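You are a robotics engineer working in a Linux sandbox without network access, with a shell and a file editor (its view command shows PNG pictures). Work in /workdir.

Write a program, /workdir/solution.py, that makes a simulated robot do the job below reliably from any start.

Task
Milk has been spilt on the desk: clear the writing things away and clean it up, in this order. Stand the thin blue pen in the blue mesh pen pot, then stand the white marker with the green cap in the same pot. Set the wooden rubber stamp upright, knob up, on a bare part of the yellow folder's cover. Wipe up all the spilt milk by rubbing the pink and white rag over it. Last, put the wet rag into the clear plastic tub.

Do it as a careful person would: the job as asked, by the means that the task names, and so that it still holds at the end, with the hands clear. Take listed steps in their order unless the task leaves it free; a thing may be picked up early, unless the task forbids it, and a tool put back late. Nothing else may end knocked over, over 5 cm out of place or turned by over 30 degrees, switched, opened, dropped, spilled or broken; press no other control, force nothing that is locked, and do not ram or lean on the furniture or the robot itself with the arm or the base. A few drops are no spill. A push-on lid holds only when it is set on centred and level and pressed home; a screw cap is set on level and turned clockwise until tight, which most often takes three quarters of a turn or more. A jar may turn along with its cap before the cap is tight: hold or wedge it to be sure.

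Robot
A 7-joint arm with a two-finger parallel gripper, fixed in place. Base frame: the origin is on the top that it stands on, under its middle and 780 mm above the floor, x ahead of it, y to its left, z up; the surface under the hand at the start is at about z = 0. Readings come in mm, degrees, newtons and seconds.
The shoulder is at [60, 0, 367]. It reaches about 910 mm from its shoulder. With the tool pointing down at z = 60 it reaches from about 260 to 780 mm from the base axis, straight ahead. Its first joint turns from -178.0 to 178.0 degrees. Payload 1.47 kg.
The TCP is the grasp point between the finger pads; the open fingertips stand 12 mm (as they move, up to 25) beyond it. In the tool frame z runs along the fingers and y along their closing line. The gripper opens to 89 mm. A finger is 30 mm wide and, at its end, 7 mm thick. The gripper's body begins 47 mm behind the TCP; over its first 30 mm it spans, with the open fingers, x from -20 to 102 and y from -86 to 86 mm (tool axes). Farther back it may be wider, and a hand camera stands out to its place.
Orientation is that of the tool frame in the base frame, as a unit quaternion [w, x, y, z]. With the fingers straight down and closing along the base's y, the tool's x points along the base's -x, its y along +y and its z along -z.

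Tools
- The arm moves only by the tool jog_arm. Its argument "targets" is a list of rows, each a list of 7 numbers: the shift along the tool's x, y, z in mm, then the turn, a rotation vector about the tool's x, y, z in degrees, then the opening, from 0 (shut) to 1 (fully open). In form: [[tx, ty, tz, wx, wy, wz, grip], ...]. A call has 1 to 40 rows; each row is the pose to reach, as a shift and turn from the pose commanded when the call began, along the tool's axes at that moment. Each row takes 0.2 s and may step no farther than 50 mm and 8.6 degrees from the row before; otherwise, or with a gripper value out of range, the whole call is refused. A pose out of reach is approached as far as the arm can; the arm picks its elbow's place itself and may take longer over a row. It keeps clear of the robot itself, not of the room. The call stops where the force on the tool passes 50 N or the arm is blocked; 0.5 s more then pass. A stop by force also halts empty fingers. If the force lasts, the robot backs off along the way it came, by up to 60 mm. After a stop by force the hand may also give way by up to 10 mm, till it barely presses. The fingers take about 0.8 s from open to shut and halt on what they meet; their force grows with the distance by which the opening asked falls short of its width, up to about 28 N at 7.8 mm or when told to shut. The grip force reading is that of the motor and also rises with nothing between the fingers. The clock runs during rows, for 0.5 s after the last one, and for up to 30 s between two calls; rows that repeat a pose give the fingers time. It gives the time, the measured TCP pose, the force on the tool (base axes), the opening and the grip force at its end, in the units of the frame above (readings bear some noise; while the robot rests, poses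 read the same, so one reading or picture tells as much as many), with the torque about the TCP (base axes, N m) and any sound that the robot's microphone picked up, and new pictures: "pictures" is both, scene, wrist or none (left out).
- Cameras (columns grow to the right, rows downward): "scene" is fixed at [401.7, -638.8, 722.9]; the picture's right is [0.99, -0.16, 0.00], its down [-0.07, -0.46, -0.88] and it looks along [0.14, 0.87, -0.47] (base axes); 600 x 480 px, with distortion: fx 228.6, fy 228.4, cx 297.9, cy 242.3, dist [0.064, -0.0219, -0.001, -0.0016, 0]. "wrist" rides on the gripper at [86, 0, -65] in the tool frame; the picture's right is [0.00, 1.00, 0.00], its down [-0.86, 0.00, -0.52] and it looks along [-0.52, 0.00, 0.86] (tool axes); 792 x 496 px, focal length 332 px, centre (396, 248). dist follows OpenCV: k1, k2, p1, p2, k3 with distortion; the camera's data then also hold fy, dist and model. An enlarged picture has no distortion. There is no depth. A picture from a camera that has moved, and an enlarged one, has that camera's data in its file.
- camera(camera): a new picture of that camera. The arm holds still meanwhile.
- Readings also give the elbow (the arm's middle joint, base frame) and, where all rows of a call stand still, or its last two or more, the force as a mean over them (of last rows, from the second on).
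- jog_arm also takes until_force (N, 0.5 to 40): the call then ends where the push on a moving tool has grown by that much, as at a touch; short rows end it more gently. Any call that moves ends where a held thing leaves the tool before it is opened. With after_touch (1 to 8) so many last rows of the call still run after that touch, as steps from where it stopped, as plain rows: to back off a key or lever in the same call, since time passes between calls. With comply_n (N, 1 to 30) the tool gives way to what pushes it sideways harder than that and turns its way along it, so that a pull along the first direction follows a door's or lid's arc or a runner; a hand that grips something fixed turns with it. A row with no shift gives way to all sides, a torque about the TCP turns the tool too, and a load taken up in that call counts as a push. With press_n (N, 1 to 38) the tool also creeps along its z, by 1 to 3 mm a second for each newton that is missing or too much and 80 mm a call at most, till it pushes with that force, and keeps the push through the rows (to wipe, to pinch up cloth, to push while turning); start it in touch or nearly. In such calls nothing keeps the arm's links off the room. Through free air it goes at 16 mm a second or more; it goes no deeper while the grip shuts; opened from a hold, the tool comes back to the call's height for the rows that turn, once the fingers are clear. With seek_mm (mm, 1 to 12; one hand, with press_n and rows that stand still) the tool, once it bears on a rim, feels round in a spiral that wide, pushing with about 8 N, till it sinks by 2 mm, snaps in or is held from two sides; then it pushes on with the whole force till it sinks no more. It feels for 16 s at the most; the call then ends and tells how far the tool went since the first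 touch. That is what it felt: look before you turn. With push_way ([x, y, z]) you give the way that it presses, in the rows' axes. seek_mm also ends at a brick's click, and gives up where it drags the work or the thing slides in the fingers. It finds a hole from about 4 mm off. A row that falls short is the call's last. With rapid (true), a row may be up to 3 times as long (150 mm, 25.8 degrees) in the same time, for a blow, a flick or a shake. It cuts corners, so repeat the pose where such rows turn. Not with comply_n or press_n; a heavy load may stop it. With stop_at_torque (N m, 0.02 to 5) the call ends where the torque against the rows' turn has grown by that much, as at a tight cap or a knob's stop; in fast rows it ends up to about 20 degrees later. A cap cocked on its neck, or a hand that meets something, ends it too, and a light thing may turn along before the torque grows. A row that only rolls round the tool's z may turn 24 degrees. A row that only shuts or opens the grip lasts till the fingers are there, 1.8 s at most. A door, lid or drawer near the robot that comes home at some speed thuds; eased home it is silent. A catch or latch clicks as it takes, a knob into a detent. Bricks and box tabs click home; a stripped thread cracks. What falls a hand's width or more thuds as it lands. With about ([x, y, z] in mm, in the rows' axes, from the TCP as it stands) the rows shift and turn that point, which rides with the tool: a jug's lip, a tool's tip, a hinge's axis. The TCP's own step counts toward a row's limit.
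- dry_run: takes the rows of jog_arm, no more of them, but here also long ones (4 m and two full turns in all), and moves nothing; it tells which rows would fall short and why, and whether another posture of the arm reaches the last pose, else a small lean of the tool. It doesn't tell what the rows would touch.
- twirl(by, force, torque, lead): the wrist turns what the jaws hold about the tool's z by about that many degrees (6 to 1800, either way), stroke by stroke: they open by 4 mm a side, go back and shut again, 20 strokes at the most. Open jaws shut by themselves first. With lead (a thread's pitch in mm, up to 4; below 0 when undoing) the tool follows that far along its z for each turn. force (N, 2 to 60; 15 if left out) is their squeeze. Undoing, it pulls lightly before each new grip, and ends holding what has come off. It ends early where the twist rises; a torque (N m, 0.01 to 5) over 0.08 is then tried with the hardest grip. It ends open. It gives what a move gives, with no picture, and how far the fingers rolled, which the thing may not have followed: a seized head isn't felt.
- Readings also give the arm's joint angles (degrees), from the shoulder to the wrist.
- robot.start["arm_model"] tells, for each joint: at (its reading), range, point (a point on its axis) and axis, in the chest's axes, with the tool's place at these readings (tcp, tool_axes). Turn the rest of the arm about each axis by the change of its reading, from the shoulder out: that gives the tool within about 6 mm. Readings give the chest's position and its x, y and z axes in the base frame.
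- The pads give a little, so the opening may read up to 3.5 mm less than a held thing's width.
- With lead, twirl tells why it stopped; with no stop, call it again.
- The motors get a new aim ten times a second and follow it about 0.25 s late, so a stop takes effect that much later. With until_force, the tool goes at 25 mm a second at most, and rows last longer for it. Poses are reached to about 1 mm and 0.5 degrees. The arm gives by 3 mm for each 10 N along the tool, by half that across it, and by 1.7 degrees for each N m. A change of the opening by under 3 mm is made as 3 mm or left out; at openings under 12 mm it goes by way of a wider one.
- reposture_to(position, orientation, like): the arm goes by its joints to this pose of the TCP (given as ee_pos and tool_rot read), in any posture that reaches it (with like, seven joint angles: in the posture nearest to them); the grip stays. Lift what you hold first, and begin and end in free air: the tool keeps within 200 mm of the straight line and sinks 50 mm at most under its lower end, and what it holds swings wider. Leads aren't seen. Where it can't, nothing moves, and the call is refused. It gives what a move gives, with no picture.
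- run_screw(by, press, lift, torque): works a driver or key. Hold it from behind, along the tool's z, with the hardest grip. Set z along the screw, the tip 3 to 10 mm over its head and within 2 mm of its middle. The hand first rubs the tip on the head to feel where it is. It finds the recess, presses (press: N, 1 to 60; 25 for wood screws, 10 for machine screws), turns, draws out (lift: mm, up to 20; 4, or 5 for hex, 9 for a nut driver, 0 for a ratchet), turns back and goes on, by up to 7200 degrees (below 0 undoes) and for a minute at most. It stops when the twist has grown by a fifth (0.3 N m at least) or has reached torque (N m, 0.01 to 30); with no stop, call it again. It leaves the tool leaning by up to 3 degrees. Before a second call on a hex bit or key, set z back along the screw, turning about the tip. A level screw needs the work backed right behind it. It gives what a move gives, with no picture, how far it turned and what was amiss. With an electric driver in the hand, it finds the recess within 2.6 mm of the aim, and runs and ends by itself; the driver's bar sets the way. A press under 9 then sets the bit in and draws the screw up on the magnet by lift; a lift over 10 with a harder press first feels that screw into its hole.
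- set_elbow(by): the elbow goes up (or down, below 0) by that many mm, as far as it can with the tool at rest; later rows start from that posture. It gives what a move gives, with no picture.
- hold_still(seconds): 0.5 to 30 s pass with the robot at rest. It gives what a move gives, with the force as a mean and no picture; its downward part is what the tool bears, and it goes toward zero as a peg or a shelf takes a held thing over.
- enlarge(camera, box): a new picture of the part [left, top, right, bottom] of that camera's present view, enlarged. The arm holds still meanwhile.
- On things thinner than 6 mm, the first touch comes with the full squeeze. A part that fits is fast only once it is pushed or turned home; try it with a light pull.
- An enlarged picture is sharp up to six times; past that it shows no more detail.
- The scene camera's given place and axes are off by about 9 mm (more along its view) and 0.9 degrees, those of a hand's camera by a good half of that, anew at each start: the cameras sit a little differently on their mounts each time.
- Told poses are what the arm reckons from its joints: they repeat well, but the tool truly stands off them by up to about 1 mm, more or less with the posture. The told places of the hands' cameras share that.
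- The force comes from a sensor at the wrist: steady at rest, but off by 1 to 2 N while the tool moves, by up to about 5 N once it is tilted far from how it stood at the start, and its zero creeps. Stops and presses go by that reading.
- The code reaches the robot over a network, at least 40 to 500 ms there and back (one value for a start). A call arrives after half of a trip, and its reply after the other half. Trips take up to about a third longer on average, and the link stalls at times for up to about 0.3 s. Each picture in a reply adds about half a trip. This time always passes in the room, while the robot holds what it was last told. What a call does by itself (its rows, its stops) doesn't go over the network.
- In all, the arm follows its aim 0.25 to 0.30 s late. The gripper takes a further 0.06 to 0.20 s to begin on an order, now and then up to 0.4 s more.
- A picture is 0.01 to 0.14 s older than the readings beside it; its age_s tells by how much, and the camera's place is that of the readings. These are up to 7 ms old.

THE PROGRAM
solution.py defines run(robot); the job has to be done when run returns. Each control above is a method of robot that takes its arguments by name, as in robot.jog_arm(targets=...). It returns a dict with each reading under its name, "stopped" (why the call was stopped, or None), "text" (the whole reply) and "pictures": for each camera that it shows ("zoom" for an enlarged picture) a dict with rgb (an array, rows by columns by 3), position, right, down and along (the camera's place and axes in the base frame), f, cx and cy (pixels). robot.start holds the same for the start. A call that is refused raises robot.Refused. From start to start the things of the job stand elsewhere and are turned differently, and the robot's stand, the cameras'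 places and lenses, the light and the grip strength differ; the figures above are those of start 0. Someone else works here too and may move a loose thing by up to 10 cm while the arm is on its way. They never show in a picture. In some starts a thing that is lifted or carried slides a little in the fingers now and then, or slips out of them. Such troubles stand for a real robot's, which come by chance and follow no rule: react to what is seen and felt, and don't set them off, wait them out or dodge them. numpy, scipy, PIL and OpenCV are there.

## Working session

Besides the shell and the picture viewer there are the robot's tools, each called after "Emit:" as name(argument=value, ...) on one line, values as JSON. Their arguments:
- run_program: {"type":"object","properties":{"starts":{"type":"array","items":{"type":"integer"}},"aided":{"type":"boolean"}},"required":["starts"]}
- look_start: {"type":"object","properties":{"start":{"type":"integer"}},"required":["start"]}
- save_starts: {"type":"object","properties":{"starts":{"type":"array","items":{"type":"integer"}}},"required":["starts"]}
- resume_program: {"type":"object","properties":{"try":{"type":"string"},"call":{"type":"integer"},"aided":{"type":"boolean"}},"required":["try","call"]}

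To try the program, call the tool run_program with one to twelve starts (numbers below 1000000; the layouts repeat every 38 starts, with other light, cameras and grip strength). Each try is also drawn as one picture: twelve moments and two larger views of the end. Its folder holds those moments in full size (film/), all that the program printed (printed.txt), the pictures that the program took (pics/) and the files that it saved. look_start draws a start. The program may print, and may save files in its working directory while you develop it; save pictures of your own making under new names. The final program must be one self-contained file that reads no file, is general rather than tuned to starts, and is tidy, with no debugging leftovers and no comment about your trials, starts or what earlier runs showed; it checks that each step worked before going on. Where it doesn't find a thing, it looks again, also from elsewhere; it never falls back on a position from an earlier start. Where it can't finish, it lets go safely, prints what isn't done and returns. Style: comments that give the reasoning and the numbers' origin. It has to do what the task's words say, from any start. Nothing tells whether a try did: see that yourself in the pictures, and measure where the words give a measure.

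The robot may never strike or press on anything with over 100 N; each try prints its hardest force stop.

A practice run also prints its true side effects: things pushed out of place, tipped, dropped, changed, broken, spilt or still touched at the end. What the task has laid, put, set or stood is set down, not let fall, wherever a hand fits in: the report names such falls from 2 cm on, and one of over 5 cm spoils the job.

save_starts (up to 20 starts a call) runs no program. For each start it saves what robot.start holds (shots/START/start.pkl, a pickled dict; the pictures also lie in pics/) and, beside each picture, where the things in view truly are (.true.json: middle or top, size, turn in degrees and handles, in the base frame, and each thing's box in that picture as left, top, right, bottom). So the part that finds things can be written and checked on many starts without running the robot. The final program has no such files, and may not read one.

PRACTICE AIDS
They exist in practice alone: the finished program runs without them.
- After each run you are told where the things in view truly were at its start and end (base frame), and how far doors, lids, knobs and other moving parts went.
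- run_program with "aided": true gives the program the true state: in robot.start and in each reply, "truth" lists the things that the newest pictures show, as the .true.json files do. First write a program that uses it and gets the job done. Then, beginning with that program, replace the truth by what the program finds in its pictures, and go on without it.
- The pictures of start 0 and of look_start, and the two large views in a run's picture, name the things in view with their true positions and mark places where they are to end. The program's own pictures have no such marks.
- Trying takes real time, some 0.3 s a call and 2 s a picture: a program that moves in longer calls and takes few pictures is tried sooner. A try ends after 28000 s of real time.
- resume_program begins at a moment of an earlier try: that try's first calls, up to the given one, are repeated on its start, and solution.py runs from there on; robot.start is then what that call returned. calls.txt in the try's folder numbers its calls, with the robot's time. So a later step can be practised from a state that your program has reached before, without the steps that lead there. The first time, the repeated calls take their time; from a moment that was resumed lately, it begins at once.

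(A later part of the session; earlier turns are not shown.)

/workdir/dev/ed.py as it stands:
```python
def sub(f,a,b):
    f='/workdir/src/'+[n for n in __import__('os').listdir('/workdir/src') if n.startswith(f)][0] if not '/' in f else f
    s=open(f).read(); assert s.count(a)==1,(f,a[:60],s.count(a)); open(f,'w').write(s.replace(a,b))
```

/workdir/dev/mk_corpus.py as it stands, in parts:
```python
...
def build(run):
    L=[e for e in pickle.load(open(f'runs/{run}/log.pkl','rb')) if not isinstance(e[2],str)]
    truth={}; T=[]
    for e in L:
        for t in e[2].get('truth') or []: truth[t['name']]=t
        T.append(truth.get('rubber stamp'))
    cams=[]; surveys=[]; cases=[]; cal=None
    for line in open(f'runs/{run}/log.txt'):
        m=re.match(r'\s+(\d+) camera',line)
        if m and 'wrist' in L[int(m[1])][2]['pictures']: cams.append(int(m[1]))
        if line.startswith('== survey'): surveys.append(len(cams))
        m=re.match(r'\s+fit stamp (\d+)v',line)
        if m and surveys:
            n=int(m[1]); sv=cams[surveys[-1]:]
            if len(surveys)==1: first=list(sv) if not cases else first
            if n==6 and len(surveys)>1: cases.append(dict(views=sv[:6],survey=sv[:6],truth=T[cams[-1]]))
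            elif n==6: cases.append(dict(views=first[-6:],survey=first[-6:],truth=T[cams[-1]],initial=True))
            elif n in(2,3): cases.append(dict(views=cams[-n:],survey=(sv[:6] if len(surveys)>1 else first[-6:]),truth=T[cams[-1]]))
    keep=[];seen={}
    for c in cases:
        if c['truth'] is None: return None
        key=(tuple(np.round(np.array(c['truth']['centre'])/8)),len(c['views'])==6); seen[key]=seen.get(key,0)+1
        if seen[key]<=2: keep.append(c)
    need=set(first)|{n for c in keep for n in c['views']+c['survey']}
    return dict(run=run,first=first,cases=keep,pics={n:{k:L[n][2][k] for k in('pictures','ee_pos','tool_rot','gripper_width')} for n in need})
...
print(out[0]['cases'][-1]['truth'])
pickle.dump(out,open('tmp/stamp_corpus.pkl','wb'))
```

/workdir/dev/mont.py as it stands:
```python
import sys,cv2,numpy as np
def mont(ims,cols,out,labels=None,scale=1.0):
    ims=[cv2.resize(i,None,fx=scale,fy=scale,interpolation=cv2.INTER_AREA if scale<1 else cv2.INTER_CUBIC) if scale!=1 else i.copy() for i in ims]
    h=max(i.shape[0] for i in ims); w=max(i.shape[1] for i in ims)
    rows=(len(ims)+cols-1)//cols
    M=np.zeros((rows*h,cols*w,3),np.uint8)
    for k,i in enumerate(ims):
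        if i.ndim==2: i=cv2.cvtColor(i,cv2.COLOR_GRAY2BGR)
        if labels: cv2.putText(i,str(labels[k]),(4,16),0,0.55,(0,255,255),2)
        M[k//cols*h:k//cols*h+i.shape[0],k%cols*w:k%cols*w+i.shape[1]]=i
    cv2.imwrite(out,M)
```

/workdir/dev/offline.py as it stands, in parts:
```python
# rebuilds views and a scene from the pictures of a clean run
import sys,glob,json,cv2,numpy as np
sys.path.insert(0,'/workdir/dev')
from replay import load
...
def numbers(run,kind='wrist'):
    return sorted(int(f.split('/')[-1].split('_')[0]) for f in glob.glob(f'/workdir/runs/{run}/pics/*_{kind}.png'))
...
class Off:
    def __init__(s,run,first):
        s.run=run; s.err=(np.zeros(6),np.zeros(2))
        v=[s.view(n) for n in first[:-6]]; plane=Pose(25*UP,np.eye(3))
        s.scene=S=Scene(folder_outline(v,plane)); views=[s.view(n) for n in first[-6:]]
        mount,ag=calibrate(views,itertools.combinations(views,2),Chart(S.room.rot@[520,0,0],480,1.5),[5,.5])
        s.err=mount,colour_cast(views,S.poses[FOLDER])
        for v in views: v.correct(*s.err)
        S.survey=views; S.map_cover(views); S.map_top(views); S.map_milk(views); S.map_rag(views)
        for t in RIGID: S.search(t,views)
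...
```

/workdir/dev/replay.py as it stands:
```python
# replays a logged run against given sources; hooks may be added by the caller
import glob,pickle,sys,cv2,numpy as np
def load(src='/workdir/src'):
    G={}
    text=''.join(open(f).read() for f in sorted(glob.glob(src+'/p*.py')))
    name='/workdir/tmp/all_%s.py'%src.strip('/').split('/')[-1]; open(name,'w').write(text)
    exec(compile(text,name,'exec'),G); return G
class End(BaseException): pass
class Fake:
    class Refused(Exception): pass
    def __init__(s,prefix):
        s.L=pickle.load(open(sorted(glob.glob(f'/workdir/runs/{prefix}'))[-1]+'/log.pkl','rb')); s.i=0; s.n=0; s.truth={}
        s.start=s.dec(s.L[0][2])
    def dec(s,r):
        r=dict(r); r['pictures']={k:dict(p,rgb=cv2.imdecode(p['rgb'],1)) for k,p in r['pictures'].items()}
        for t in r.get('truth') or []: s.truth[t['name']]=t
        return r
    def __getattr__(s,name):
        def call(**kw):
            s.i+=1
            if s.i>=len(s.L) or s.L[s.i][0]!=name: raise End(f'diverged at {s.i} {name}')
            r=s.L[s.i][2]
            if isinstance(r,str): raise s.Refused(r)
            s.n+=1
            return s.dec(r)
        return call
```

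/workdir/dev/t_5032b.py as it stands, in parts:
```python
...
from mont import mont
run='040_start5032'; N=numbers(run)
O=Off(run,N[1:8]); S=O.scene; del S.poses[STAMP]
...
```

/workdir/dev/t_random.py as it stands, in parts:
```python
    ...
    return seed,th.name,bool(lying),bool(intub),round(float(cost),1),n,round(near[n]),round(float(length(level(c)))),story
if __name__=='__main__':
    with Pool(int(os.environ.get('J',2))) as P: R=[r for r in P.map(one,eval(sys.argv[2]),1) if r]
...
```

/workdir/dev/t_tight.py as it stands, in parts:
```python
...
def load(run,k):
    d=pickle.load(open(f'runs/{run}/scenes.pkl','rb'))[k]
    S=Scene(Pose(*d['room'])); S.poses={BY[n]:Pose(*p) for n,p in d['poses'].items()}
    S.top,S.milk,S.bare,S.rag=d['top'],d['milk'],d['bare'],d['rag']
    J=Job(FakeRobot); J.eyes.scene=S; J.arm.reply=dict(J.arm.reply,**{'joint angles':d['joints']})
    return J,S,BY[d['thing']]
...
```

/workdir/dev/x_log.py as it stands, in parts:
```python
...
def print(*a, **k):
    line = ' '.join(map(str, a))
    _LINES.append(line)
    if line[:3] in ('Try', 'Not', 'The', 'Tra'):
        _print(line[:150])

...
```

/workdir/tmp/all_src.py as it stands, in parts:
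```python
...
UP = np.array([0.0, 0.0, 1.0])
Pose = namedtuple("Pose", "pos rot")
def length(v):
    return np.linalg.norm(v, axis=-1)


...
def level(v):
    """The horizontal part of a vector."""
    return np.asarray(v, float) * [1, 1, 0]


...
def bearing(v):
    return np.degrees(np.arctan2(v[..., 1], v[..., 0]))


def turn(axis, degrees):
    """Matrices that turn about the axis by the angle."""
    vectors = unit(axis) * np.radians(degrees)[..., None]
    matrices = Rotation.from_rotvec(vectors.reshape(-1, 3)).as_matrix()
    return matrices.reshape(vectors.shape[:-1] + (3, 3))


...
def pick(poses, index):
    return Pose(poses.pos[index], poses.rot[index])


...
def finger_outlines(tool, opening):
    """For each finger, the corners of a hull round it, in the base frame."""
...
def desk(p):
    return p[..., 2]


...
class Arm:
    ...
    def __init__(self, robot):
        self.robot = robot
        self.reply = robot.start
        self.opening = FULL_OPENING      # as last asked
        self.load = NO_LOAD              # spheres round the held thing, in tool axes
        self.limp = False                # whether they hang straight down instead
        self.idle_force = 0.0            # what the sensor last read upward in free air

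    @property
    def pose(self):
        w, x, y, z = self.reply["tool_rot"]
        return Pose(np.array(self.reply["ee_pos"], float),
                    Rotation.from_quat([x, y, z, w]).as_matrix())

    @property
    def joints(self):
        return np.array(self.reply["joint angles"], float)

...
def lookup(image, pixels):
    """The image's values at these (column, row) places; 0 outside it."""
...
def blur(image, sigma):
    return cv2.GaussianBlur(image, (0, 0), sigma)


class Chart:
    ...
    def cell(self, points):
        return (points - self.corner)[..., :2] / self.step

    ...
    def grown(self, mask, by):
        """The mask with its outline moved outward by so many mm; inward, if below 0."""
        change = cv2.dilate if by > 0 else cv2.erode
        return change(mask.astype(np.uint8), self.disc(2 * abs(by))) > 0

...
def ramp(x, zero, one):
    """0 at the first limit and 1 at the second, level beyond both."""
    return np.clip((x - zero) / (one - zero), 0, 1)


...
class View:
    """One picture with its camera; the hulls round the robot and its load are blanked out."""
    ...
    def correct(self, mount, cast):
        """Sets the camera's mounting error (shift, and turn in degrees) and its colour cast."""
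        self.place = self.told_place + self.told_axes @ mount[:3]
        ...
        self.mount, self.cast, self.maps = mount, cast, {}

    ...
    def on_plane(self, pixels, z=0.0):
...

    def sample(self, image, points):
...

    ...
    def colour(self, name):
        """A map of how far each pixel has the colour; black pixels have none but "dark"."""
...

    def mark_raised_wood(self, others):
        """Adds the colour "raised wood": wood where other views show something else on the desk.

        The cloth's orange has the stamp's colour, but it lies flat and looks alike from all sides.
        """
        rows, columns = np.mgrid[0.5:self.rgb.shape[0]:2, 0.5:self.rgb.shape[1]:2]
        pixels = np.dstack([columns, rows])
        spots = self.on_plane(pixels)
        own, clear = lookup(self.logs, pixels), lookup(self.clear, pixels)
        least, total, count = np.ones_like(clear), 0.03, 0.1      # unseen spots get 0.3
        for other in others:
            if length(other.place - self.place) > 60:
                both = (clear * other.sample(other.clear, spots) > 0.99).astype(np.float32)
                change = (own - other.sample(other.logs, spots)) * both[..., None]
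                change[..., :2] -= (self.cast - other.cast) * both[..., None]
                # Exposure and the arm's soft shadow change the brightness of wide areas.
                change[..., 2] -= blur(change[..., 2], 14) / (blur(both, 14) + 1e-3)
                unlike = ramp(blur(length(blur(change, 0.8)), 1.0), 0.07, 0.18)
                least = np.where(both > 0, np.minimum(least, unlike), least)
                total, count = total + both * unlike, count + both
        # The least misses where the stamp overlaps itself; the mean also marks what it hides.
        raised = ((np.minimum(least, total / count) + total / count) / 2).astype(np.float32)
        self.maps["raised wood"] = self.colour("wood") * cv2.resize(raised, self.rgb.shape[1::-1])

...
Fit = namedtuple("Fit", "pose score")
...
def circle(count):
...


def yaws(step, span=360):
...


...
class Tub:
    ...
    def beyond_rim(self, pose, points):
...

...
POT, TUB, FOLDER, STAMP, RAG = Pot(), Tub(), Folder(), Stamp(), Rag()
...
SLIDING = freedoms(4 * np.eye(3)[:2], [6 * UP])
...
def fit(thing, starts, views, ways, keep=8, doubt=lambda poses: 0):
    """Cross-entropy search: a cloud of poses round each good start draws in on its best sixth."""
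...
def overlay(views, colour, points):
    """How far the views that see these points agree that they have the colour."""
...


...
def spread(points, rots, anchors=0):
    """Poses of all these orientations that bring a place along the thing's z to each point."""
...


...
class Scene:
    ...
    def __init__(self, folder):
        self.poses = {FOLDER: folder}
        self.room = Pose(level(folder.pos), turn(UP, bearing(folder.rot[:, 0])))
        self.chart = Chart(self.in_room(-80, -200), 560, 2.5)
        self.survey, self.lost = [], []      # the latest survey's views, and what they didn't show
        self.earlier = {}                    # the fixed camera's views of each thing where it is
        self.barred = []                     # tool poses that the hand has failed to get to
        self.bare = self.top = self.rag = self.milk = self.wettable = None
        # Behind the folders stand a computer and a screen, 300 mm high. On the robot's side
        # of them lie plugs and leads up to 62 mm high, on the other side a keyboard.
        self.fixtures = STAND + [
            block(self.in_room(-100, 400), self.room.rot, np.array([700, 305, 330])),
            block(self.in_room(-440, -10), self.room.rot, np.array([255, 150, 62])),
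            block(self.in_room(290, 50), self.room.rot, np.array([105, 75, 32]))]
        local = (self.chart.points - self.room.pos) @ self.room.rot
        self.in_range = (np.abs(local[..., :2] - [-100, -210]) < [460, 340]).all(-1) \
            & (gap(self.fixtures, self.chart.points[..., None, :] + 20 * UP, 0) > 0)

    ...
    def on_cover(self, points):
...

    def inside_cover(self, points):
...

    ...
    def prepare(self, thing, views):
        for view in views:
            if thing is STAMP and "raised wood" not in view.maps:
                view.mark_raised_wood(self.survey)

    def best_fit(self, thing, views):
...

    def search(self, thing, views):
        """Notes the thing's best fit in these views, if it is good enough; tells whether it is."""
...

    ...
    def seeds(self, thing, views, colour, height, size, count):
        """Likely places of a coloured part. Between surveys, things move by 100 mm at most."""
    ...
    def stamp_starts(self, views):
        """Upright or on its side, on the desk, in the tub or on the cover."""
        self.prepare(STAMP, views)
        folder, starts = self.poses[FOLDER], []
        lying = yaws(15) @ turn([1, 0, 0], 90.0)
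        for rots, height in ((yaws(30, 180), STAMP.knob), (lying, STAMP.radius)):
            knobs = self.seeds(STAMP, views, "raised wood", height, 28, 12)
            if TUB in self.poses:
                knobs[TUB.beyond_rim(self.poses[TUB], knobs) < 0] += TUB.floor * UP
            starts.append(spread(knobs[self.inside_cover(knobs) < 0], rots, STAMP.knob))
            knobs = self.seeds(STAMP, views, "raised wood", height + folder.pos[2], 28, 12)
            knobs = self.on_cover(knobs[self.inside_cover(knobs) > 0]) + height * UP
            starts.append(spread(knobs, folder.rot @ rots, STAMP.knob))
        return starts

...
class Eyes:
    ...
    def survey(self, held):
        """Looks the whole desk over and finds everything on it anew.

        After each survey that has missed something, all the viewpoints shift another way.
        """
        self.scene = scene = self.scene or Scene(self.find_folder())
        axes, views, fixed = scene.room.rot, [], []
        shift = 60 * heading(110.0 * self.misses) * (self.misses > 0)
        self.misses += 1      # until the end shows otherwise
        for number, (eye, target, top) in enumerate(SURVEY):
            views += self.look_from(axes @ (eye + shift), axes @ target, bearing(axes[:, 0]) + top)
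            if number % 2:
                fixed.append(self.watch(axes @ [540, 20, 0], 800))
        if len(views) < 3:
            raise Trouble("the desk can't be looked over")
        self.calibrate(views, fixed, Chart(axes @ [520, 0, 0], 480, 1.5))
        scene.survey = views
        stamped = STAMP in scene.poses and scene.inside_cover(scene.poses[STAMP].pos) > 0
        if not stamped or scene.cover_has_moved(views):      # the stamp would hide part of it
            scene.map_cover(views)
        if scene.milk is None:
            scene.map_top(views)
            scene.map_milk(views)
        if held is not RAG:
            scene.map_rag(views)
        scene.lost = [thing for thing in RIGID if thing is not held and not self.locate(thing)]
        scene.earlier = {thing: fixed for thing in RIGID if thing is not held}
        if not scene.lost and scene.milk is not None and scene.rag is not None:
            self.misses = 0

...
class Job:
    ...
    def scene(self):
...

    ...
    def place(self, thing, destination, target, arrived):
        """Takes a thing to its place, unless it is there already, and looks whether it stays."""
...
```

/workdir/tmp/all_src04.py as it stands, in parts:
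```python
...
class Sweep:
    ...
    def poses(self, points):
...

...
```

```bash
cd /workdir && python - <<'EOF'
s=open('dev/mk_corpus.py').read()
s=s.replace("    truth={}; T=[]\n","    truth={}; T=[]; last={}\n    for e in L:\n        last.update({k:e[2][k] for k in ('ee_pos','tool_rot','gripper_width') if k in e[2]}); e[2].update(last)\n")
open('dev/mk_corpus.py','w').write(s)
EOF
python dev/mk_corpus.py 2>&1 | cut -c1-420
```

```text
012_start43 7 [(6, [172.0, -59.0, 39.0]), (2, [172.0, -59.0, 39.0]), (2, [172.0, -59.0, 39.0]), (6, [172.0, -59.0, 39.0])]
013_start47 7 [(6, [227.0, 82.0, 39.0]), (2, [227.0, 82.0, 39.0]), (2, [227.0, 82.0, 39.0]), (6, [227.0, 82.0, 39.0])]
014_start47 7 [(6, [227.0, 82.0, 39.0]), (2, [227.0, 82.0, 39.0]), (2, [227.0, 82.0, 39.0]), (3, [712.0, 340.0, 64.0]), (2, [712.0, 340.0, 64.0])]
015_start0 7 [(6, [406.0, -73.0, 39.0]), (2, [406.0, -73.0, 39.0]), (2, [406.0, -73.0, 39.0]), (6, [406.0, -73.0, 39.0]), (3, [717.0, 331.0, 63.0]), (2, [717.0, 331.0, 63.0])]
015_start41 7 [(6, [81.0, -177.0, 39.0]), (2, [81.0, -177.0, 39.0]), (2, [81.0, -177.0, 39.0]), (3, [704.0, -232.0, 64.0]), (2, [704.0, -232.0, 64.0]), (6, [704.0, -232.0, 64.0])]
015_start58 7 [(6, [353.0, -74.0, 39.0]), (3, [353.0, -74.0, 39.0]), (2, [353.0, -74.0, 39.0]), (6, [353.0, -74.0, 39.0]), (3, [655.0, 365.0, 67.0]), (2, [655.0, 365.0, 67.0])]
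020_start218 8 [(6, [163.0, 158.0, 39.0]), (6, [163.0, 158.0, 39.0]), (3, [163.0, 158.0, 39.0]), (2, [163.0, 158.0, 39.0]), (3, [244.0, 684.0, 61.0]), (6, [244.0, 684.0, 61.0])]
020_start221 7 [(6, [185.0, -145.0, 39.0]), (6, [185.0, -145.0, 39.0]), (6, [278.0, -138.0, 16.0]), (3, [278.0, -138.0, 16.0]), (3, [693.0, -246.0, 62.0]), (6, [693.0, -246.0, 62.0])]
036_start304 7 [(6, [406.0, -73.0, 39.0]), (6, [477.0, 41.0, 20.0]), (3, [477.0, 41.0, 20.0]), (3, [477.0, 41.0, 20.0]), (6, [477.0, 41.0, 20.0])]
037_start348 7 [(6, [256.0, -46.0, 39.0]), (6, [261.0, -48.0, 39.0]), (6, [254.0, 10.0, 39.0]), (6, [194.0, -45.0, 16.0]), (6, [228.0, 5.0, 16.0]), (3, [228.0, 5.0, 16.0]), (6, [211.0, 36.0, 16.0]), (6, [216.0, 46.0, 16.0]), (3, [216.0, 46.0, 16.0]), (3, [646.0, 313.0, 61.0])]
037_start351 7 [(6, [227.0, 82.0, 39.0]), (6, [257.0, -15.0, 16.0]), (3, [257.0, -15.0, 16.0]), (3, [724.0, 318.0, 62.0])]
038_start393 7 [(6, [240.0, -99.0, 39.0]), (6, [235.0, -15.0, 16.0]), (3, [235.0, -15.0, 16.0]), (6, [254.0, 47.0, 16.0]), (2, [254.0, 47.0, 16.0]), (6, [254.0, 47.0, 16.0]), (3, [254.0, 47.0, 16.0]), (6, [707.0, 118.0, 16.0]), (3, [707.0, 118.0, 16.0]), (6, [603.0, 15.0, 43.0]), (6, [603.0, 15.0, 43.0])]
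038_start397 7 [(6, [229.0, 1.0, 39.0]), (6, [229.0, 1.0, 39.0]), (3, [229.0, 1.0, 39.0]), (3, [229.0, 1.0, 39.0])]
039_start418 7 [(6, [406.0, -73.0, 39.0]), (6, [517.0, 48.0, 20.0]), (3, [517.0, 48.0, 20.0]), (6, [517.0, 48.0, 20.0]), (3, [517.0, 48.0, 20.0])]
039_start428 7 [(6, [296.0, -380.0, 39.0]), (6, [296.0, -380.0, 39.0]), (6, [584.0, -167.0, 36.0]), (3, [584.0, -167.0, 36.0]), (3, [584.0, -167.0, 36.0]), (3, [701.0, -245.0, 62.0])]
039_start429 7 [(6, [205.0, 108.0, 39.0]), (6, [751.0, 55.0, 39.0]), (3, [751.0, 55.0, 39.0]), (3, [675.0, 316.0, 62.0])]
039_start433 7 [(6, [369.0, -62.0, 39.0]), (6, [418.0, 75.0, 43.0]), (3, [671.0, 313.0, 61.0])]
{'name': 'rubber stamp', 'centre': [172.0, -59.0, 39.0], 'size': [62.0, 32.0, 78.0], 'yaw': 11.0, 'tilt': 0, 'foot_top_z': [0.0, 78.0], 'handles': [[172.0, -59.0, 61.0]]}
```

```bash
cd /workdir && cat > dev/t_stamp2.py <<'EOF'
# stamp search on the corpus: found score and error; and the best score anywhere else
import sys,pickle,os; sys.path.insert(0,'dev')
from offline import *
from multiprocessing import Pool
np.set_printoptions(precision=0,suppress=True,linewidth=200)
exec(open(os.environ['PATCH']).read() if 'PATCH' in os.environ else '')
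class Logged(Off):
    def __init__(s,d): s.d=d; super().__init__(d['run'],d['first'][:7] if len(d['first'])<10 else d['first'][:-3])
    def view(s,n):
        e=s.d['pics'][n]; p=e['pictures']['wrist']; p=dict(p,rgb=cv2.imdecode(p['rgb'],1)); w,x,y,z=e['tool_rot']
        v=View(p,finger_outlines(Pose(np.array(e['ee_pos']),Rotation.from_quat([x,y,z,w]).as_matrix()),e['gripper_width'])); v.correct(*s.err); v.n=n; return v
def corpus():
    C=[d for d in pickle.load(open('tmp/stamp_corpus.pkl','rb')) if d['run']>'020_start220']
    N=numbers('040_start5032'); sv=lambda n:N[N.index(n):N.index(n)+6]; cl=lambda n:N[N.index(n):N.index(n)+3]
    t=dict(centre=[375,124,16])
    C.append(dict(run='040_start5032',first=N[1:8],cases=[dict(views=f(b),survey=sv(a),truth=t) for a,b,f in
        [(200,200,sv),(200,217,cl),(200,223,cl),(231,231,sv),(231,247,cl),(296,296,sv),(296,312,cl),(296,318,cl),(357,357,sv),(357,373,cl),(439,455,cl)]]))
    return C
def one(d):
    O=Logged(d) if 'pics' in d else Off(d['run'],d['first']); S=O.scene; out=[]
    home=S.poses.get(STAMP); S.first_survey=list(S.survey)
    for c in d['cases']:
        true=np.array(c['truth']['centre'],float)
        if c.get('initial') or (home is not None and length(true-home.pos-39*UP)<3): continue
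        S.survey=[O.view(n) for n in c['survey']]; S.poses.pop(STAMP,None); S.search(TUB,S.survey); S.stamp_taken=True
        if c['views']==c['survey']: views=S.survey
        else: views=[O.view(n) for n in c['views']]; S.survey=S.survey+views
        import time; t0=time.process_time()
        b=S.best_fit(STAMP,views); dt=time.process_time()-t0
        err=length(b.pose.pos+39*b.pose.rot[:,2]-true) if b.pose else -1
        false=Fit(None,0)
        for st in S.stamp_starts(views):
            st=pick(st,length(level(st.pos+39*st.rot[:,:,2]-true))>75)
            if len(st.pos): false=max(false,fit(STAMP,st,views,SLIDING),key=lambda f:f.score)
        out.append(f"{d['run'][4:]:10} {len(views)}v {true} best {b.score:.2f} err {err:4.0f} {'' if err<8 else 'XX'}  false {false.score:.2f} {level(false.pose.pos)[:2] if false.pose else ''} {dt:.1f}s")
    return out
if __name__=='__main__':
    with Pool(2) as P:
        for o in P.map(one,corpus(),1): print(*o,sep='\n') if o else 0
EOF
time OMP_NUM_THREADS=1 python dev/t_stamp2.py
```

```text
start221   6v [ 278. -138.   16.] best 0.39 err   14 XX  false 0.41 [ 480. -580.] 1.3s
start221   3v [ 278. -138.   16.] best 0.67 err    1   false 0.31 [ 440. -513.] 0.8s
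start221   3v [ 693. -246.   62.] best 0.69 err    7   false 0.53 [ 821. -618.] 0.9s
start221   6v [ 693. -246.   62.] best 0.72 err    7   false 0.42 [ 480. -580.] 1.5s
start304   6v [477.  41.  20.] best 0.54 err    1   false 0.32 [864. 310.] 1.5s
start304   3v [477.  41.  20.] best 0.57 err    1   false 0.35 [843. -23.] 0.9s
start304   3v [477.  41.  20.] best 0.57 err    1   false 0.39 [844. -25.] 0.9s
start304   6v [477.  41.  20.] best 0.51 err    1   false 0.32 [424. 391.] 1.5s
start348   6v [261. -48.  39.] best 0.68 err    1   false 0.31 [803. -31.] 1.3s
start348   6v [254.  10.  39.] best 0.75 err    1   false 0.42 [863. -81.] 1.3s
start348   6v [194. -45.  16.] best 0.60 err    2   false 0.41 [863. -81.] 1.3s
start348   6v [228.   5.  16.] best 0.39 err   16 XX  false 0.33 [801. -24.] 1.2s
start348   3v [228.   5.  16.] best 0.65 err    1   false 0.40 [363.  51.] 0.8s
start348   6v [211.  36.  16.] best 0.53 err   15 XX  false 0.34 [801. -24.] 1.2s
start348   6v [216.  46.  16.] best 0.51 err   13 XX  false 0.33 [800. -24.] 1.2s
start348   3v [216.  46.  16.] best 0.65 err    3   false 0.40 [362. -27.] 0.7s
start348   3v [646. 313.  61.] best 0.70 err    6   false 0.50 [989.  83.] 0.8s
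start351   6v [257. -15.  16.] best 0.43 err   23 XX  false 0.42 [912. -77.] 1.3s
start351   3v [257. -15.  16.] best 0.71 err    1   false 0.52 [374.  79.] 0.9s
start351   3v [724. 318.  62.] best 0.75 err    5   false 0.50 [869.  -6.] 0.9s
start393   6v [235. -15.  16.] best 0.36 err  745 XX  false 0.36 [949. 148.] 1.5s
start393   3v [235. -15.  16.] best 0.69 err    1   false 0.36 [393. -44.] 0.8s
start393   6v [254.  47.  16.] best 0.37 err  711 XX  false 0.37 [945. 146.] 1.4s
start393   2v [254.  47.  16.] best 0.57 err  681 XX  false 0.57 [852. 336.] 0.5s
start393   6v [254.  47.  16.] best 0.58 err    2   false 0.37 [944. 145.] 1.4s
start393   3v [254.  47.  16.] best 0.52 err   10 XX  false 0.37 [397. -61.] 0.9s
start393   6v [707. 118.  16.] best 0.43 err   24 XX  false 0.37 [944. 145.] 1.4s
start393   3v [707. 118.  16.] best 0.61 err  318 XX  false 0.64 [1041.    4.] 0.9s
start393   6v [603.  15.  43.] best 0.65 err    4   false 0.36 [944. 145.] 1.4s
start393   6v [603.  15.  43.] best 0.64 err    4   false 0.36 [945. 145.] 1.4s
start418   6v [517.  48.  20.] best 0.55 err    3   false 0.31 [865. 311.] 1.5s
start418   3v [517.  48.  20.] best 0.62 err    3   false 0.57 [ 779. -108.] 0.9s
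start418   6v [517.  48.  20.] best 0.56 err    3   false 0.31 [865. 311.] 1.5s
start418   3v [517.  48.  20.] best 0.62 err    3   false 0.44 [853. -68.] 0.9s
start428   6v [ 584. -167.   36.] best 0.49 err    7   false 0.44 [ 459. -590.] 1.4s
start428   3v [ 584. -167.   36.] best 0.55 err  441 XX  false 0.55 [ 731. -615.] 0.9s
start428   3v [ 584. -167.   36.] best 0.63 err  430 XX  false 0.63 [ 762. -592.] 0.9s
start428   3v [ 701. -245.   62.] best 0.75 err    5   false 0.61 [ 765. -669.] 0.9s
start429   6v [751.  55.  39.] best 0.54 err    1   false 0.40 [865. -78.] 1.4s
start429   3v [751.  55.  39.] best 0.61 err    1   false 0.46 [815. 310.] 0.9s
start429   3v [675. 316.  62.] best 0.75 err    9 XX  false 0.43 [1013.  138.] 0.9s
start433   6v [418.  75.  43.] best 0.63 err    2   false 0.36 [825. 118.] 1.2s
start433   3v [671. 313.  61.] best 0.69 err    4   false 0.40 [953. 150.] 0.9s
start5032  6v [375. 124.  16.] best 0.43 err   38 XX  false 0.39 [842. -54.] 1.3s
start5032  3v [375. 124.  16.] best 0.44 err  517 XX  false 0.44 [888. 147.] 0.8s
start5032  3v [375. 124.  16.] best 0.43 err   38 XX  false 0.35 [383.  40.] 0.9s
start5032  6v [375. 124.  16.] best 0.44 err   29 XX  false 0.36 [826. 113.] 1.5s
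start5032  3v [375. 124.  16.] best 0.42 err   24 XX  false 0.30 [319. 393.] 0.9s
start5032  6v [375. 124.  16.] best 0.42 err   48 XX  false 0.49 [745. 327.] 1.3s
start5032  3v [375. 124.  16.] best 0.48 err   11 XX  false 0.39 [368.  38.] 0.9s
start5032  3v [375. 124.  16.] best 0.61 err  533 XX  false 0.61 [893. 156.] 0.8s
start5032  6v [375. 124.  16.] best 0.47 err   30 XX  false 0.35 [ 856. -107.] 1.4s
start5032  3v [375. 124.  16.] best 0.54 err  473 XX  false 0.54 [827.  91.] 0.9s
start5032  3v [375. 124.  16.] best 0.47 err   26 XX  false 0.30 [361. -55.] 0.9s
real	1m39.569s
user	2m54.115s
sys	0m1.563s
```

```bash
cd /workdir && cat > dev/t_maps.py <<'EOF'
import sys; sys.path.insert(0,'dev')
from t_stamp2 import *
from mont import mont
def new_wood(self, others, mode):
    rows, columns = np.mgrid[0.5:self.rgb.shape[0]:2, 0.5:self.rgb.shape[1]:2]
    pixels = np.dstack([columns, rows]); spots = self.on_plane(pixels)
    own, clear = lookup(self.logs, pixels), lookup(self.clear, pixels)
    least,count = np.ones_like(clear),0
    for other in others:
        both = (clear * other.sample(other.clear, spots) > 0.99).astype(np.float32)
        change = (own - other.sample(other.logs, spots)) * both[..., None]
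        change[..., 2] -= blur(change[..., 2], 14) / (blur(both, 14) + 1e-3)
        unlike = ramp(blur(length(blur(change, 0.8)), 1.0), 0.07, 0.18)
        least = np.where(both > 0, np.minimum(least, unlike), least); count=count+both
    raised=(least*np.minimum(count/1,1)).astype(np.float32)
    self.maps[mode]=self.colour('wood')*cv2.resize(raised, self.rgb.shape[1::-1])
C=corpus(); ims=[];names=[]
for run,ks in (('221',[2]),('351',[1]),('393',[3,7,8]),('428',[2,3]),('5032',[0,7])):
    d=next(d for d in C if d['run'].endswith(run)); O=Logged(d) if 'pics' in d else Off(d['run'],d['first']); S=O.scene; first=list(S.survey)
    for k in ks:
        c=d['cases'][k]; S.survey=[O.view(n) for n in c['survey']]; views=[O.view(n) for n in c['views']]; S.survey+=views if c['views']!=c['survey'] else []
        S.prepare(STAMP,views)
        for v in views: new_wood(v,first,'new')
        for name in ('raised wood','new'):
            m=overlay(views,name,S.chart.points+16*UP); al=S.chart.grown(S.top,15)&S.in_range
            im=np.dstack([m*255,m*255,np.maximum(m*255,al*70)]).astype(np.uint8)
            cv2.circle(im,tuple(int(x) for x in S.chart.cell(np.array(c['truth']['centre'],float))),24,(0,255,0),1)
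            M=cv2.getRotationMatrix2D((224,224),float(bearing(S.room.rot[:,0])),1); im=cv2.warpAffine(im,M,(449,449))[::-1][130:340,40:440]
            ims.append(cv2.resize(im,None,fx=.83,fy=.83,interpolation=cv2.INTER_AREA)); names.append(f'{run} {k} {name}')
mont(ims,4,'/workdir/tmp/a.png',names)
EOF
python dev/t_maps.py
```

```text
(no output)
```

View /workdir/tmp/a.png

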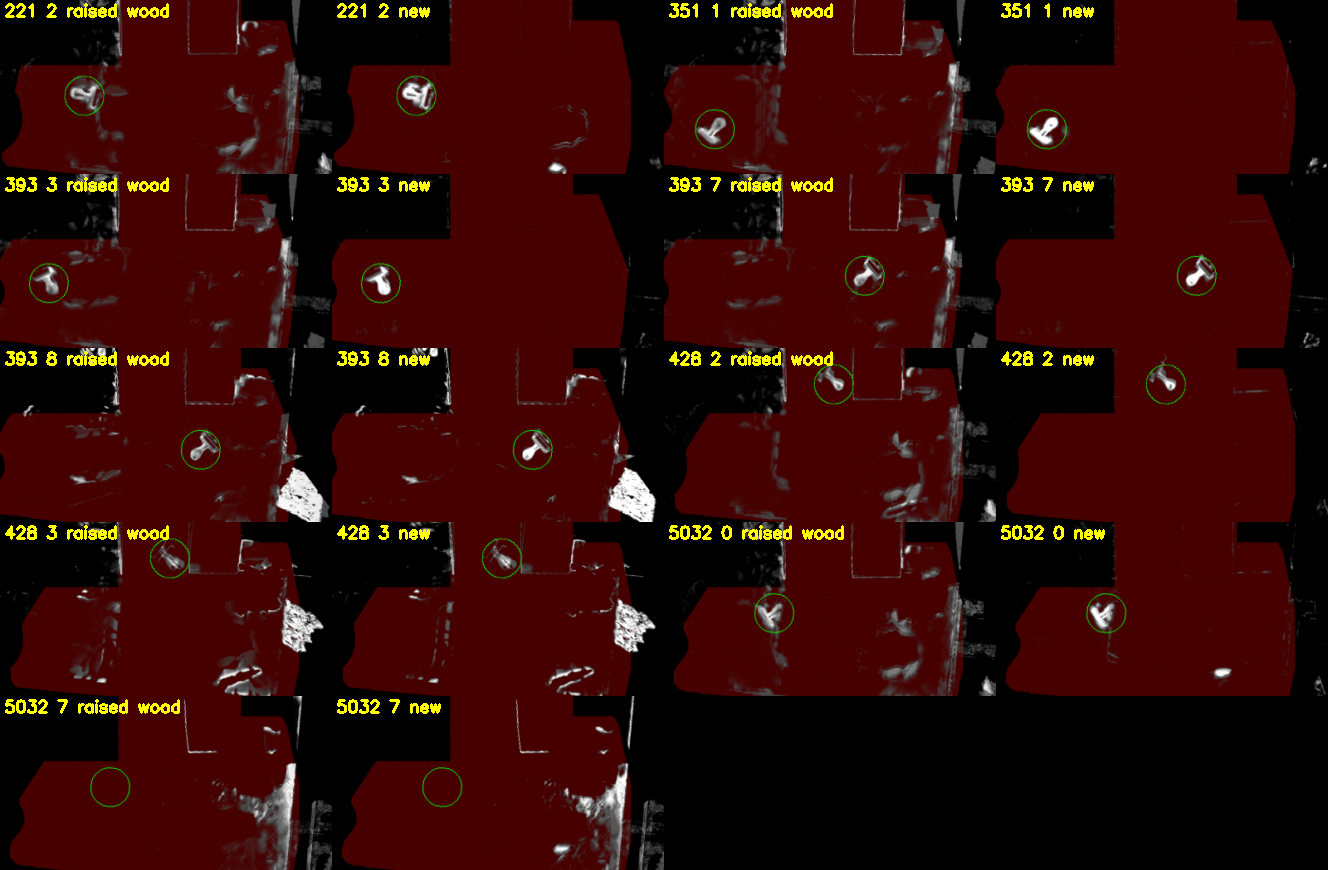

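```bash
cd /workdir && python - <<'EOF'
import sys
sys.path.insert(0,'/workdir/dev')
from ed import sub
s=open('src/p3_views.py').read() if __import__('os').path.exists('src/p3_views.py') else None
import glob; f=glob.glob('src/p3*.py')[0]; s=open(f).read()
a=s.index('    def mark_raised_wood'); b=s.index('    @property\n    def clear')
s=s[:a]+'''    def unlike(self, others):
        """How far each pixel differs from what other views show at the same spot of the desk.

        Gives the least and the mean of that, as maps; a spot that none of them shows gets 0.3.
        """
        rows, columns = np.mgrid[0.5:self.rgb.shape[0]:2, 0.5:self.rgb.shape[1]:2]
        pixels = np.dstack([columns, rows])
        spots = self.on_plane(pixels)
        own, clear = lookup(self.logs, pixels), lookup(self.clear, pixels)
        least, total, count = np.ones_like(clear), np.full_like(clear, 0.03), 0.1
        for other in others:
            both = (clear * other.sample(other.clear, spots) > 0.99).astype(np.float32)
            change = (own - other.sample(other.logs, spots)) * both[..., None]
            change[..., :2] -= (self.cast - other.cast) * both[..., None]
            # Exposure and the arm's soft shadow change the brightness of wide areas.
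            change[..., 2] -= blur(change[..., 2], 14) / (blur(both, 14) + 1e-3)
            unlike = ramp(blur(length(blur(change, 0.8)), 1.0), 0.07, 0.18)
            least = np.where(both > 0, np.minimum(least, unlike), least)
            total, count = total + both * unlike, count + both
        return [cv2.resize(each.astype(np.float32), self.rgb.shape[1::-1])
                for each in (np.minimum(least, total / count), total / count)]

    def mark_raised_wood(self, survey, first_survey):
        """Adds the colour "raised wood": wood where other views show something else on the desk.

        The cloth's orange has the stamp's colour, but it lies flat and looks alike from all sides.
        A stamp that has fallen over is low as well; but it is new to its place.
        """
        others = [other for other in survey if length(other.place - self.place) > 60]
        # The least misses where the stamp overlaps itself; the mean also marks what it hides.
        raised = np.mean(self.unlike(others), 0)
        if survey is not first_survey:
            raised = np.maximum(raised, self.unlike(first_survey)[0])
        self.maps["raised wood"] = self.colour("wood") * raised

'''+s[b:]
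open(f,'w').write(s)
sub('p5',"view.mark_raised_wood(self.survey)","view.mark_raised_wood(self.survey, self.first_survey)")
sub('p5',"""        self.earlier = {} ""","""        self.first_survey = []
        self.earlier = {} """)
sub('p7',"""        scene.survey = views
""","""        scene.survey, scene.first_survey = views, scene.first_survey or views
""")
sub('p5','''        lying = yaws(15) @ turn([1, 0, 0], 90.0)
        for rots, height in ((yaws(30, 180), STAMP.knob), (lying, STAMP.radius)):
            knobs = self.seeds(STAMP, views, "raised wood", height, 28, 12)
            if TUB in self.poses:
                knobs[TUB.beyond_rim(self.poses[TUB], knobs) < 0] += TUB.floor * UP
            starts.append(spread(knobs[self.inside_cover(knobs) < 0], rots, STAMP.knob))
            knobs = self.seeds(STAMP, views, "raised wood", height + folder.pos[2], 28, 12)
            knobs = self.on_cover(knobs[self.inside_cover(knobs) > 0]) + height * UP
            starts.append(spread(knobs, folder.rot @ rots, STAMP.knob))
''','''        # Upright, its knob shows best; on its side, any part from its block to its knob may.
        for rots, height, anchors in ((yaws(30, 180), STAMP.knob, STAMP.knob),
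                                      (yaws(15) @ turn([1, 0, 0], 90.0), STAMP.radius,
                                       np.arange(STAMP.knob, 10, -8))):
            spots = self.seeds(STAMP, views, "raised wood", height, 28, 12)
            if TUB in self.poses:
                spots[TUB.beyond_rim(self.poses[TUB], spots) < 0] += TUB.floor * UP
            starts.append(spread(spots[self.inside_cover(spots) < 0], rots, anchors))
            spots = self.seeds(STAMP, views, "raised wood", height + folder.pos[2], 28, 12)
            spots = self.on_cover(spots[self.inside_cover(spots) > 0]) + height * UP
            starts.append(spread(spots, folder.rot @ rots, anchors))
''')
s=open('dev/offline.py').read().replace("S.survey=views;","S.survey=S.first_survey=views;"); open('dev/offline.py','w').write(s)
s=open('dev/t_stamp2.py').read()
s=s.replace("        import time;","        S.stamp_at=None\n        import time;")
s=s.replace("else: views=[O.view(n) for n in c['views']]; S.survey=S.survey+views","else:\n            views=[O.view(n) for n in c['views']]; S.survey=S.survey+views\n            aim=np.mean([v.on_plane(v.middle-[0,47],30) for v in views],0); S.poses[STAMP]=Pose(level(aim),np.eye(3))")
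open('dev/t_stamp2.py','w').write(s)
EOF
time OMP_NUM_THREADS=1 python dev/t_stamp2.py
```

```text
start221   6v [ 278. -138.   16.] best 0.76 err    2   false 0.43 [ 520. -548.] 1.8s
start221   3v [ 278. -138.   16.] best 0.75 err    1   false 0.39 [ 292. -168.] 1.0s
start221   3v [ 693. -246.   62.] best 0.70 err    7   false 0.38 [ 821. -348.] 1.1s
start221   6v [ 693. -246.   62.] best 0.76 err    8   false 0.61 [ 734. -511.] 2.0s
start304   6v [477.  41.  20.] best 0.64 err    1   false 0.48 [360. -57.] 1.8s
start304   3v [477.  41.  20.] best 0.65 err    1   false 0.44 [381.  -8.] 1.0s
start304   3v [477.  41.  20.] best 0.66 err    1   false 0.44 [364. -73.] 0.9s
start304   6v [477.  41.  20.] best 0.63 err    1   false 0.46 [360. -42.] 1.7s
start348   6v [261. -48.  39.] best 0.70 err    1   false 0.33 [801. -24.] 1.7s
start348   6v [254.  10.  39.] best 0.81 err    1   false 0.34 [801. -24.] 1.8s
start348   6v [194. -45.  16.] best 0.72 err    2   false 0.52 [244.  -3.] 1.8s
start348   6v [228.   5.  16.] best 0.75 err    1   false 0.32 [801. -12.] 1.8s
start348   3v [228.   5.  16.] best 0.76 err    1   false 0.47 [363.  51.] 1.0s
start348   6v [211.  36.  16.] best 0.74 err    4   false 0.46 [261.   9.] 1.8s
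start348   6v [216.  46.  16.] best 0.72 err    4   false 0.46 [261.   9.] 1.8s
start348   3v [216.  46.  16.] best 0.72 err    3   false 0.45 [348.  62.] 1.0s
start348   3v [646. 313.  61.] best 0.71 err    6   false 0.35 [740. 325.] 1.1s
start351   6v [257. -15.  16.] best 0.71 err    2   false 0.42 [912. -77.] 1.7s
start351   3v [257. -15.  16.] best 0.77 err    1   false 0.44 [366.  49.] 1.0s
start351   3v [724. 318.  62.] best 0.75 err    5   false 0.31 [841. 346.] 1.2s
start393   6v [235. -15.  16.] best 0.71 err    2   false 0.36 [949. 148.] 2.0s
start393   3v [235. -15.  16.] best 0.76 err    1   false 0.35 [316. 128.] 1.0s
start393   6v [254.  47.  16.] best 0.69 err    2   false 0.37 [945. 146.] 2.0s
start393   2v [254.  47.  16.] best 0.59 err  681 XX  false 0.59 [852. 337.] 0.6s
start393   6v [254.  47.  16.] best 0.70 err    2   false 0.36 [944. 145.] 2.0s
start393   3v [254.  47.  16.] best 0.71 err    1   false 0.34 [310. 122.] 1.0s
start393   6v [707. 118.  16.] best 0.73 err    2   false 0.37 [ 906. -104.] 2.0s
start393   3v [707. 118.  16.] best 0.77 err    2   false 0.31 [782. 255.] 1.1s
start393   6v [603.  15.  43.] best 0.66 err    4   false 0.36 [884. 264.] 2.1s
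start393   6v [603.  15.  43.] best 0.65 err    4   false 0.37 [887. 266.] 2.1s
start418   6v [517.  48.  20.] best 0.66 err    3   false 0.48 [376.  -7.] 1.8s
start418   3v [517.  48.  20.] best 0.73 err    3   false 0.48 [363. -72.] 1.0s
start418   6v [517.  48.  20.] best 0.67 err    3   false 0.48 [376.  -7.] 2.1s
start418   3v [517.  48.  20.] best 0.73 err    3   false 0.49 [364. -72.] 1.1s
start428   6v [ 584. -167.   36.] best 0.50 err    7   false 0.39 [ 489. -696.] 2.0s
start428   3v [ 584. -167.   36.] best 0.51 err    5   false 0.28 [541.  39.] 1.2s
start428   3v [ 584. -167.   36.] best 0.54 err    5   false 0.33 [487.  54.] 1.2s
start428   3v [ 701. -245.   62.] best 0.76 err    5   false 0.31 [ 779. -343.] 1.2s
start429   6v [751.  55.  39.] best 0.60 err    1   false 0.40 [865. -80.] 2.1s
start429   3v [751.  55.  39.] best 0.64 err    1   false 0.35 [929. 161.] 1.0s
start429   3v [675. 316.  62.] best 0.76 err    9 XX  false 0.36 [805. 344.] 1.2s
start433   6v [418.  75.  43.] best 0.69 err    2   false 0.51 [337.   3.] 1.8s
start433   3v [671. 313.  61.] best 0.69 err    4   false 0.32 [843. 275.] 1.1s
start5032  6v [375. 124.  16.] best 0.52 err   10 XX  false 0.46 [803. -24.] 1.9s
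start5032  3v [375. 124.  16.] best 0.43 err  489 XX  false 0.43 [859.  56.] 1.0s
start5032  3v [375. 124.  16.] best 0.66 err    1   false 0.42 [385.  53.] 1.2s
start5032  6v [375. 124.  16.] best 0.56 err    8 XX  false 0.46 [801. -24.] 2.2s
start5032  3v [375. 124.  16.] best 0.62 err    2   false 0.39 [381.   4.] 1.1s
start5032  6v [375. 124.  16.] best 0.47 err  462 XX  false 0.47 [756. 353.] 1.7s
start5032  3v [375. 124.  16.] best 0.74 err    2   false 0.51 [382.   4.] 1.0s
start5032  3v [375. 124.  16.] best 0.55 err  449 XX  false 0.55 [849.  68.] 1.0s
start5032  6v [375. 124.  16.] best 0.58 err    7   false 0.44 [799. -32.] 2.2s
start5032  3v [375. 124.  16.] best 0.63 err    1   false 0.37 [370.  -3.] 1.1s
start5032  3v [375. 124.  16.] best 0.63 err    2   false 0.40 [380.   3.] 1.1s
real	1m47.022s
user	3m9.840s
sys	0m1.355s
```

```bash
cd /workdir && python - <<'EOF'
import sys
sys.path.insert(0,'/workdir/dev')
from ed import sub
sub('p3','''        others = [other for other in survey if length(other.place - self.place) > 60]
        # The least misses where the stamp overlaps itself; the mean also marks what it hides.
        raised = np.mean(self.unlike(others), 0)
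        if survey is not first_survey:
            raised = np.maximum(raised, self.unlike(first_survey)[0])
''','''        least, mean = self.unlike([view for view in survey if length(view.place - self.place) > 60])
        # The least misses where the stamp overlaps itself; the mean also marks what it hides.
        raised = (least + mean) / 2
        if survey is not first_survey:      # cloth that has been uncovered is new too, but flat
            raised = np.maximum(raised, np.minimum(self.unlike(first_survey)[0], 3 * mean))
''')
EOF
time OMP_NUM_THREADS=1 python dev/t_stamp2.py | awk '{print}' | cut -c6-95
```

```text
221   6v [ 278. -138.   16.] best 0.75 err    2   false 0.41 [ 519. -548.] 1.8s
221   3v [ 278. -138.   16.] best 0.75 err    1   false 0.39 [ 292. -168.] 1.1s
221   3v [ 693. -246.   62.] best 0.70 err    7   false 0.38 [ 821. -348.] 1.2s
221   6v [ 693. -246.   62.] best 0.76 err    8   false 0.51 [ 516. -554.] 2.0s
304   6v [477.  41.  20.] best 0.64 err    1   false 0.34 [886. 267.] 2.1s
304   3v [477.  41.  20.] best 0.65 err    1   false 0.25 [384. 124.] 1.0s
304   3v [477.  41.  20.] best 0.66 err    1   false 0.28 [375.  90.] 1.0s
304   6v [477.  41.  20.] best 0.63 err    1   false 0.36 [886. 269.] 2.0s
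348   6v [261. -48.  39.] best 0.70 err    1   false 0.33 [801. -24.] 1.8s
348   6v [254.  10.  39.] best 0.81 err    1   false 0.37 [ 748. -126.] 1.8s
348   6v [194. -45.  16.] best 0.72 err    2   false 0.37 [741. -97.] 1.8s
348   6v [228.   5.  16.] best 0.75 err    1   false 0.32 [801. -12.] 1.8s
348   3v [228.   5.  16.] best 0.77 err    1   false 0.47 [363.  51.] 1.0s
348   6v [211.  36.  16.] best 0.74 err    4   false 0.39 [ 748. -126.] 1.8s
348   6v [216.  46.  16.] best 0.72 err    4   false 0.35 [840. 267.] 1.7s
348   3v [216.  46.  16.] best 0.72 err    3   false 0.44 [348.  62.] 0.9s
348   3v [646. 313.  61.] best 0.71 err    6   false 0.35 [740. 325.] 1.1s
351   6v [257. -15.  16.] best 0.71 err    2   false 0.42 [912. -77.] 1.8s
351   3v [257. -15.  16.] best 0.77 err    1   false 0.44 [366.  49.] 1.1s
351   3v [724. 318.  62.] best 0.75 err    5   false 0.31 [841. 346.] 1.3s
393   6v [235. -15.  16.] best 0.71 err    2   false 0.36 [949. 148.] 2.0s
393   3v [235. -15.  16.] best 0.76 err    1   false 0.35 [316. 128.] 0.9s
393   6v [254.  47.  16.] best 0.69 err    2   false 0.37 [945. 146.] 1.9s
393   2v [254.  47.  16.] best 0.59 err  681 XX  false 0.59 [852. 337.] 0.6s
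393   6v [254.  47.  16.] best 0.70 err    2   false 0.36 [944. 145.] 2.0s
393   3v [254.  47.  16.] best 0.71 err    1   false 0.34 [310. 122.] 1.0s
393   6v [707. 118.  16.] best 0.73 err    1   false 0.37 [ 906. -104.] 1.9s
393   3v [707. 118.  16.] best 0.77 err    2   false 0.31 [782. 255.] 1.0s
393   6v [603.  15.  43.] best 0.66 err    4   false 0.36 [884. 264.] 1.9s
393   6v [603.  15.  43.] best 0.65 err    4   false 0.37 [887. 266.] 1.9s
418   6v [517.  48.  20.] best 0.66 err    3   false 0.36 [902. 283.] 1.7s
418   3v [517.  48.  20.] best 0.73 err    3   false 0.37 [435.  92.] 1.0s
418   6v [517.  48.  20.] best 0.67 err    3   false 0.36 [884. 267.] 2.1s
418   3v [517.  48.  20.] best 0.73 err    3   false 0.37 [435.  92.] 0.9s
428   6v [ 584. -167.   36.] best 0.50 err    7   false 0.39 [ 489. -696.] 2.1s
428   3v [ 584. -167.   36.] best 0.51 err    5   false 0.28 [541.  39.] 1.2s
428   3v [ 584. -167.   36.] best 0.54 err    5   false 0.33 [487.  54.] 1.2s
428   3v [ 701. -245.   62.] best 0.76 err    5   false 0.31 [ 779. -343.] 1.2s
429   6v [751.  55.  39.] best 0.60 err    1   false 0.40 [865. -80.] 2.1s
429   3v [751.  55.  39.] best 0.64 err    1   false 0.35 [931. 149.] 1.0s
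429   3v [675. 316.  62.] best 0.76 err    9 XX  false 0.36 [805. 344.] 1.3s
433   6v [418.  75.  43.] best 0.69 err    2   false 0.36 [825. 118.] 1.9s
433   3v [671. 313.  61.] best 0.69 err    4   false 0.32 [843. 275.] 1.2s
5032  6v [375. 124.  16.] best 0.52 err   10 XX  false 0.46 [803. -24.] 2.0s
5032  3v [375. 124.  16.] best 0.43 err  489 XX  false 0.43 [859.  56.] 1.1s
5032  3v [375. 124.  16.] best 0.66 err    1   false 0.42 [385.  53.] 1.2s
5032  6v [375. 124.  16.] best 0.56 err    8 XX  false 0.36 [826. 113.] 2.2s
5032  3v [375. 124.  16.] best 0.62 err    2   false 0.39 [381.   4.] 1.2s
5032  6v [375. 124.  16.] best 0.47 err  462 XX  false 0.47 [756. 353.] 1.8s
5032  3v [375. 124.  16.] best 0.74 err    2   false 0.51 [382.   4.] 1.1s
5032  3v [375. 124.  16.] best 0.55 err  449 XX  false 0.55 [849.  68.] 1.0s
5032  6v [375. 124.  16.] best 0.58 err    7   false 0.37 [ 746. -124.] 2.2s
5032  3v [375. 124.  16.] best 0.63 err    1   false 0.37 [370.  -3.] 1.1s
5032  3v [375. 124.  16.] best 0.63 err    2   false 0.40 [380.   3.] 1.1s
real	1m48.715s
user	3m12.249s
sys	0m1.421s
```

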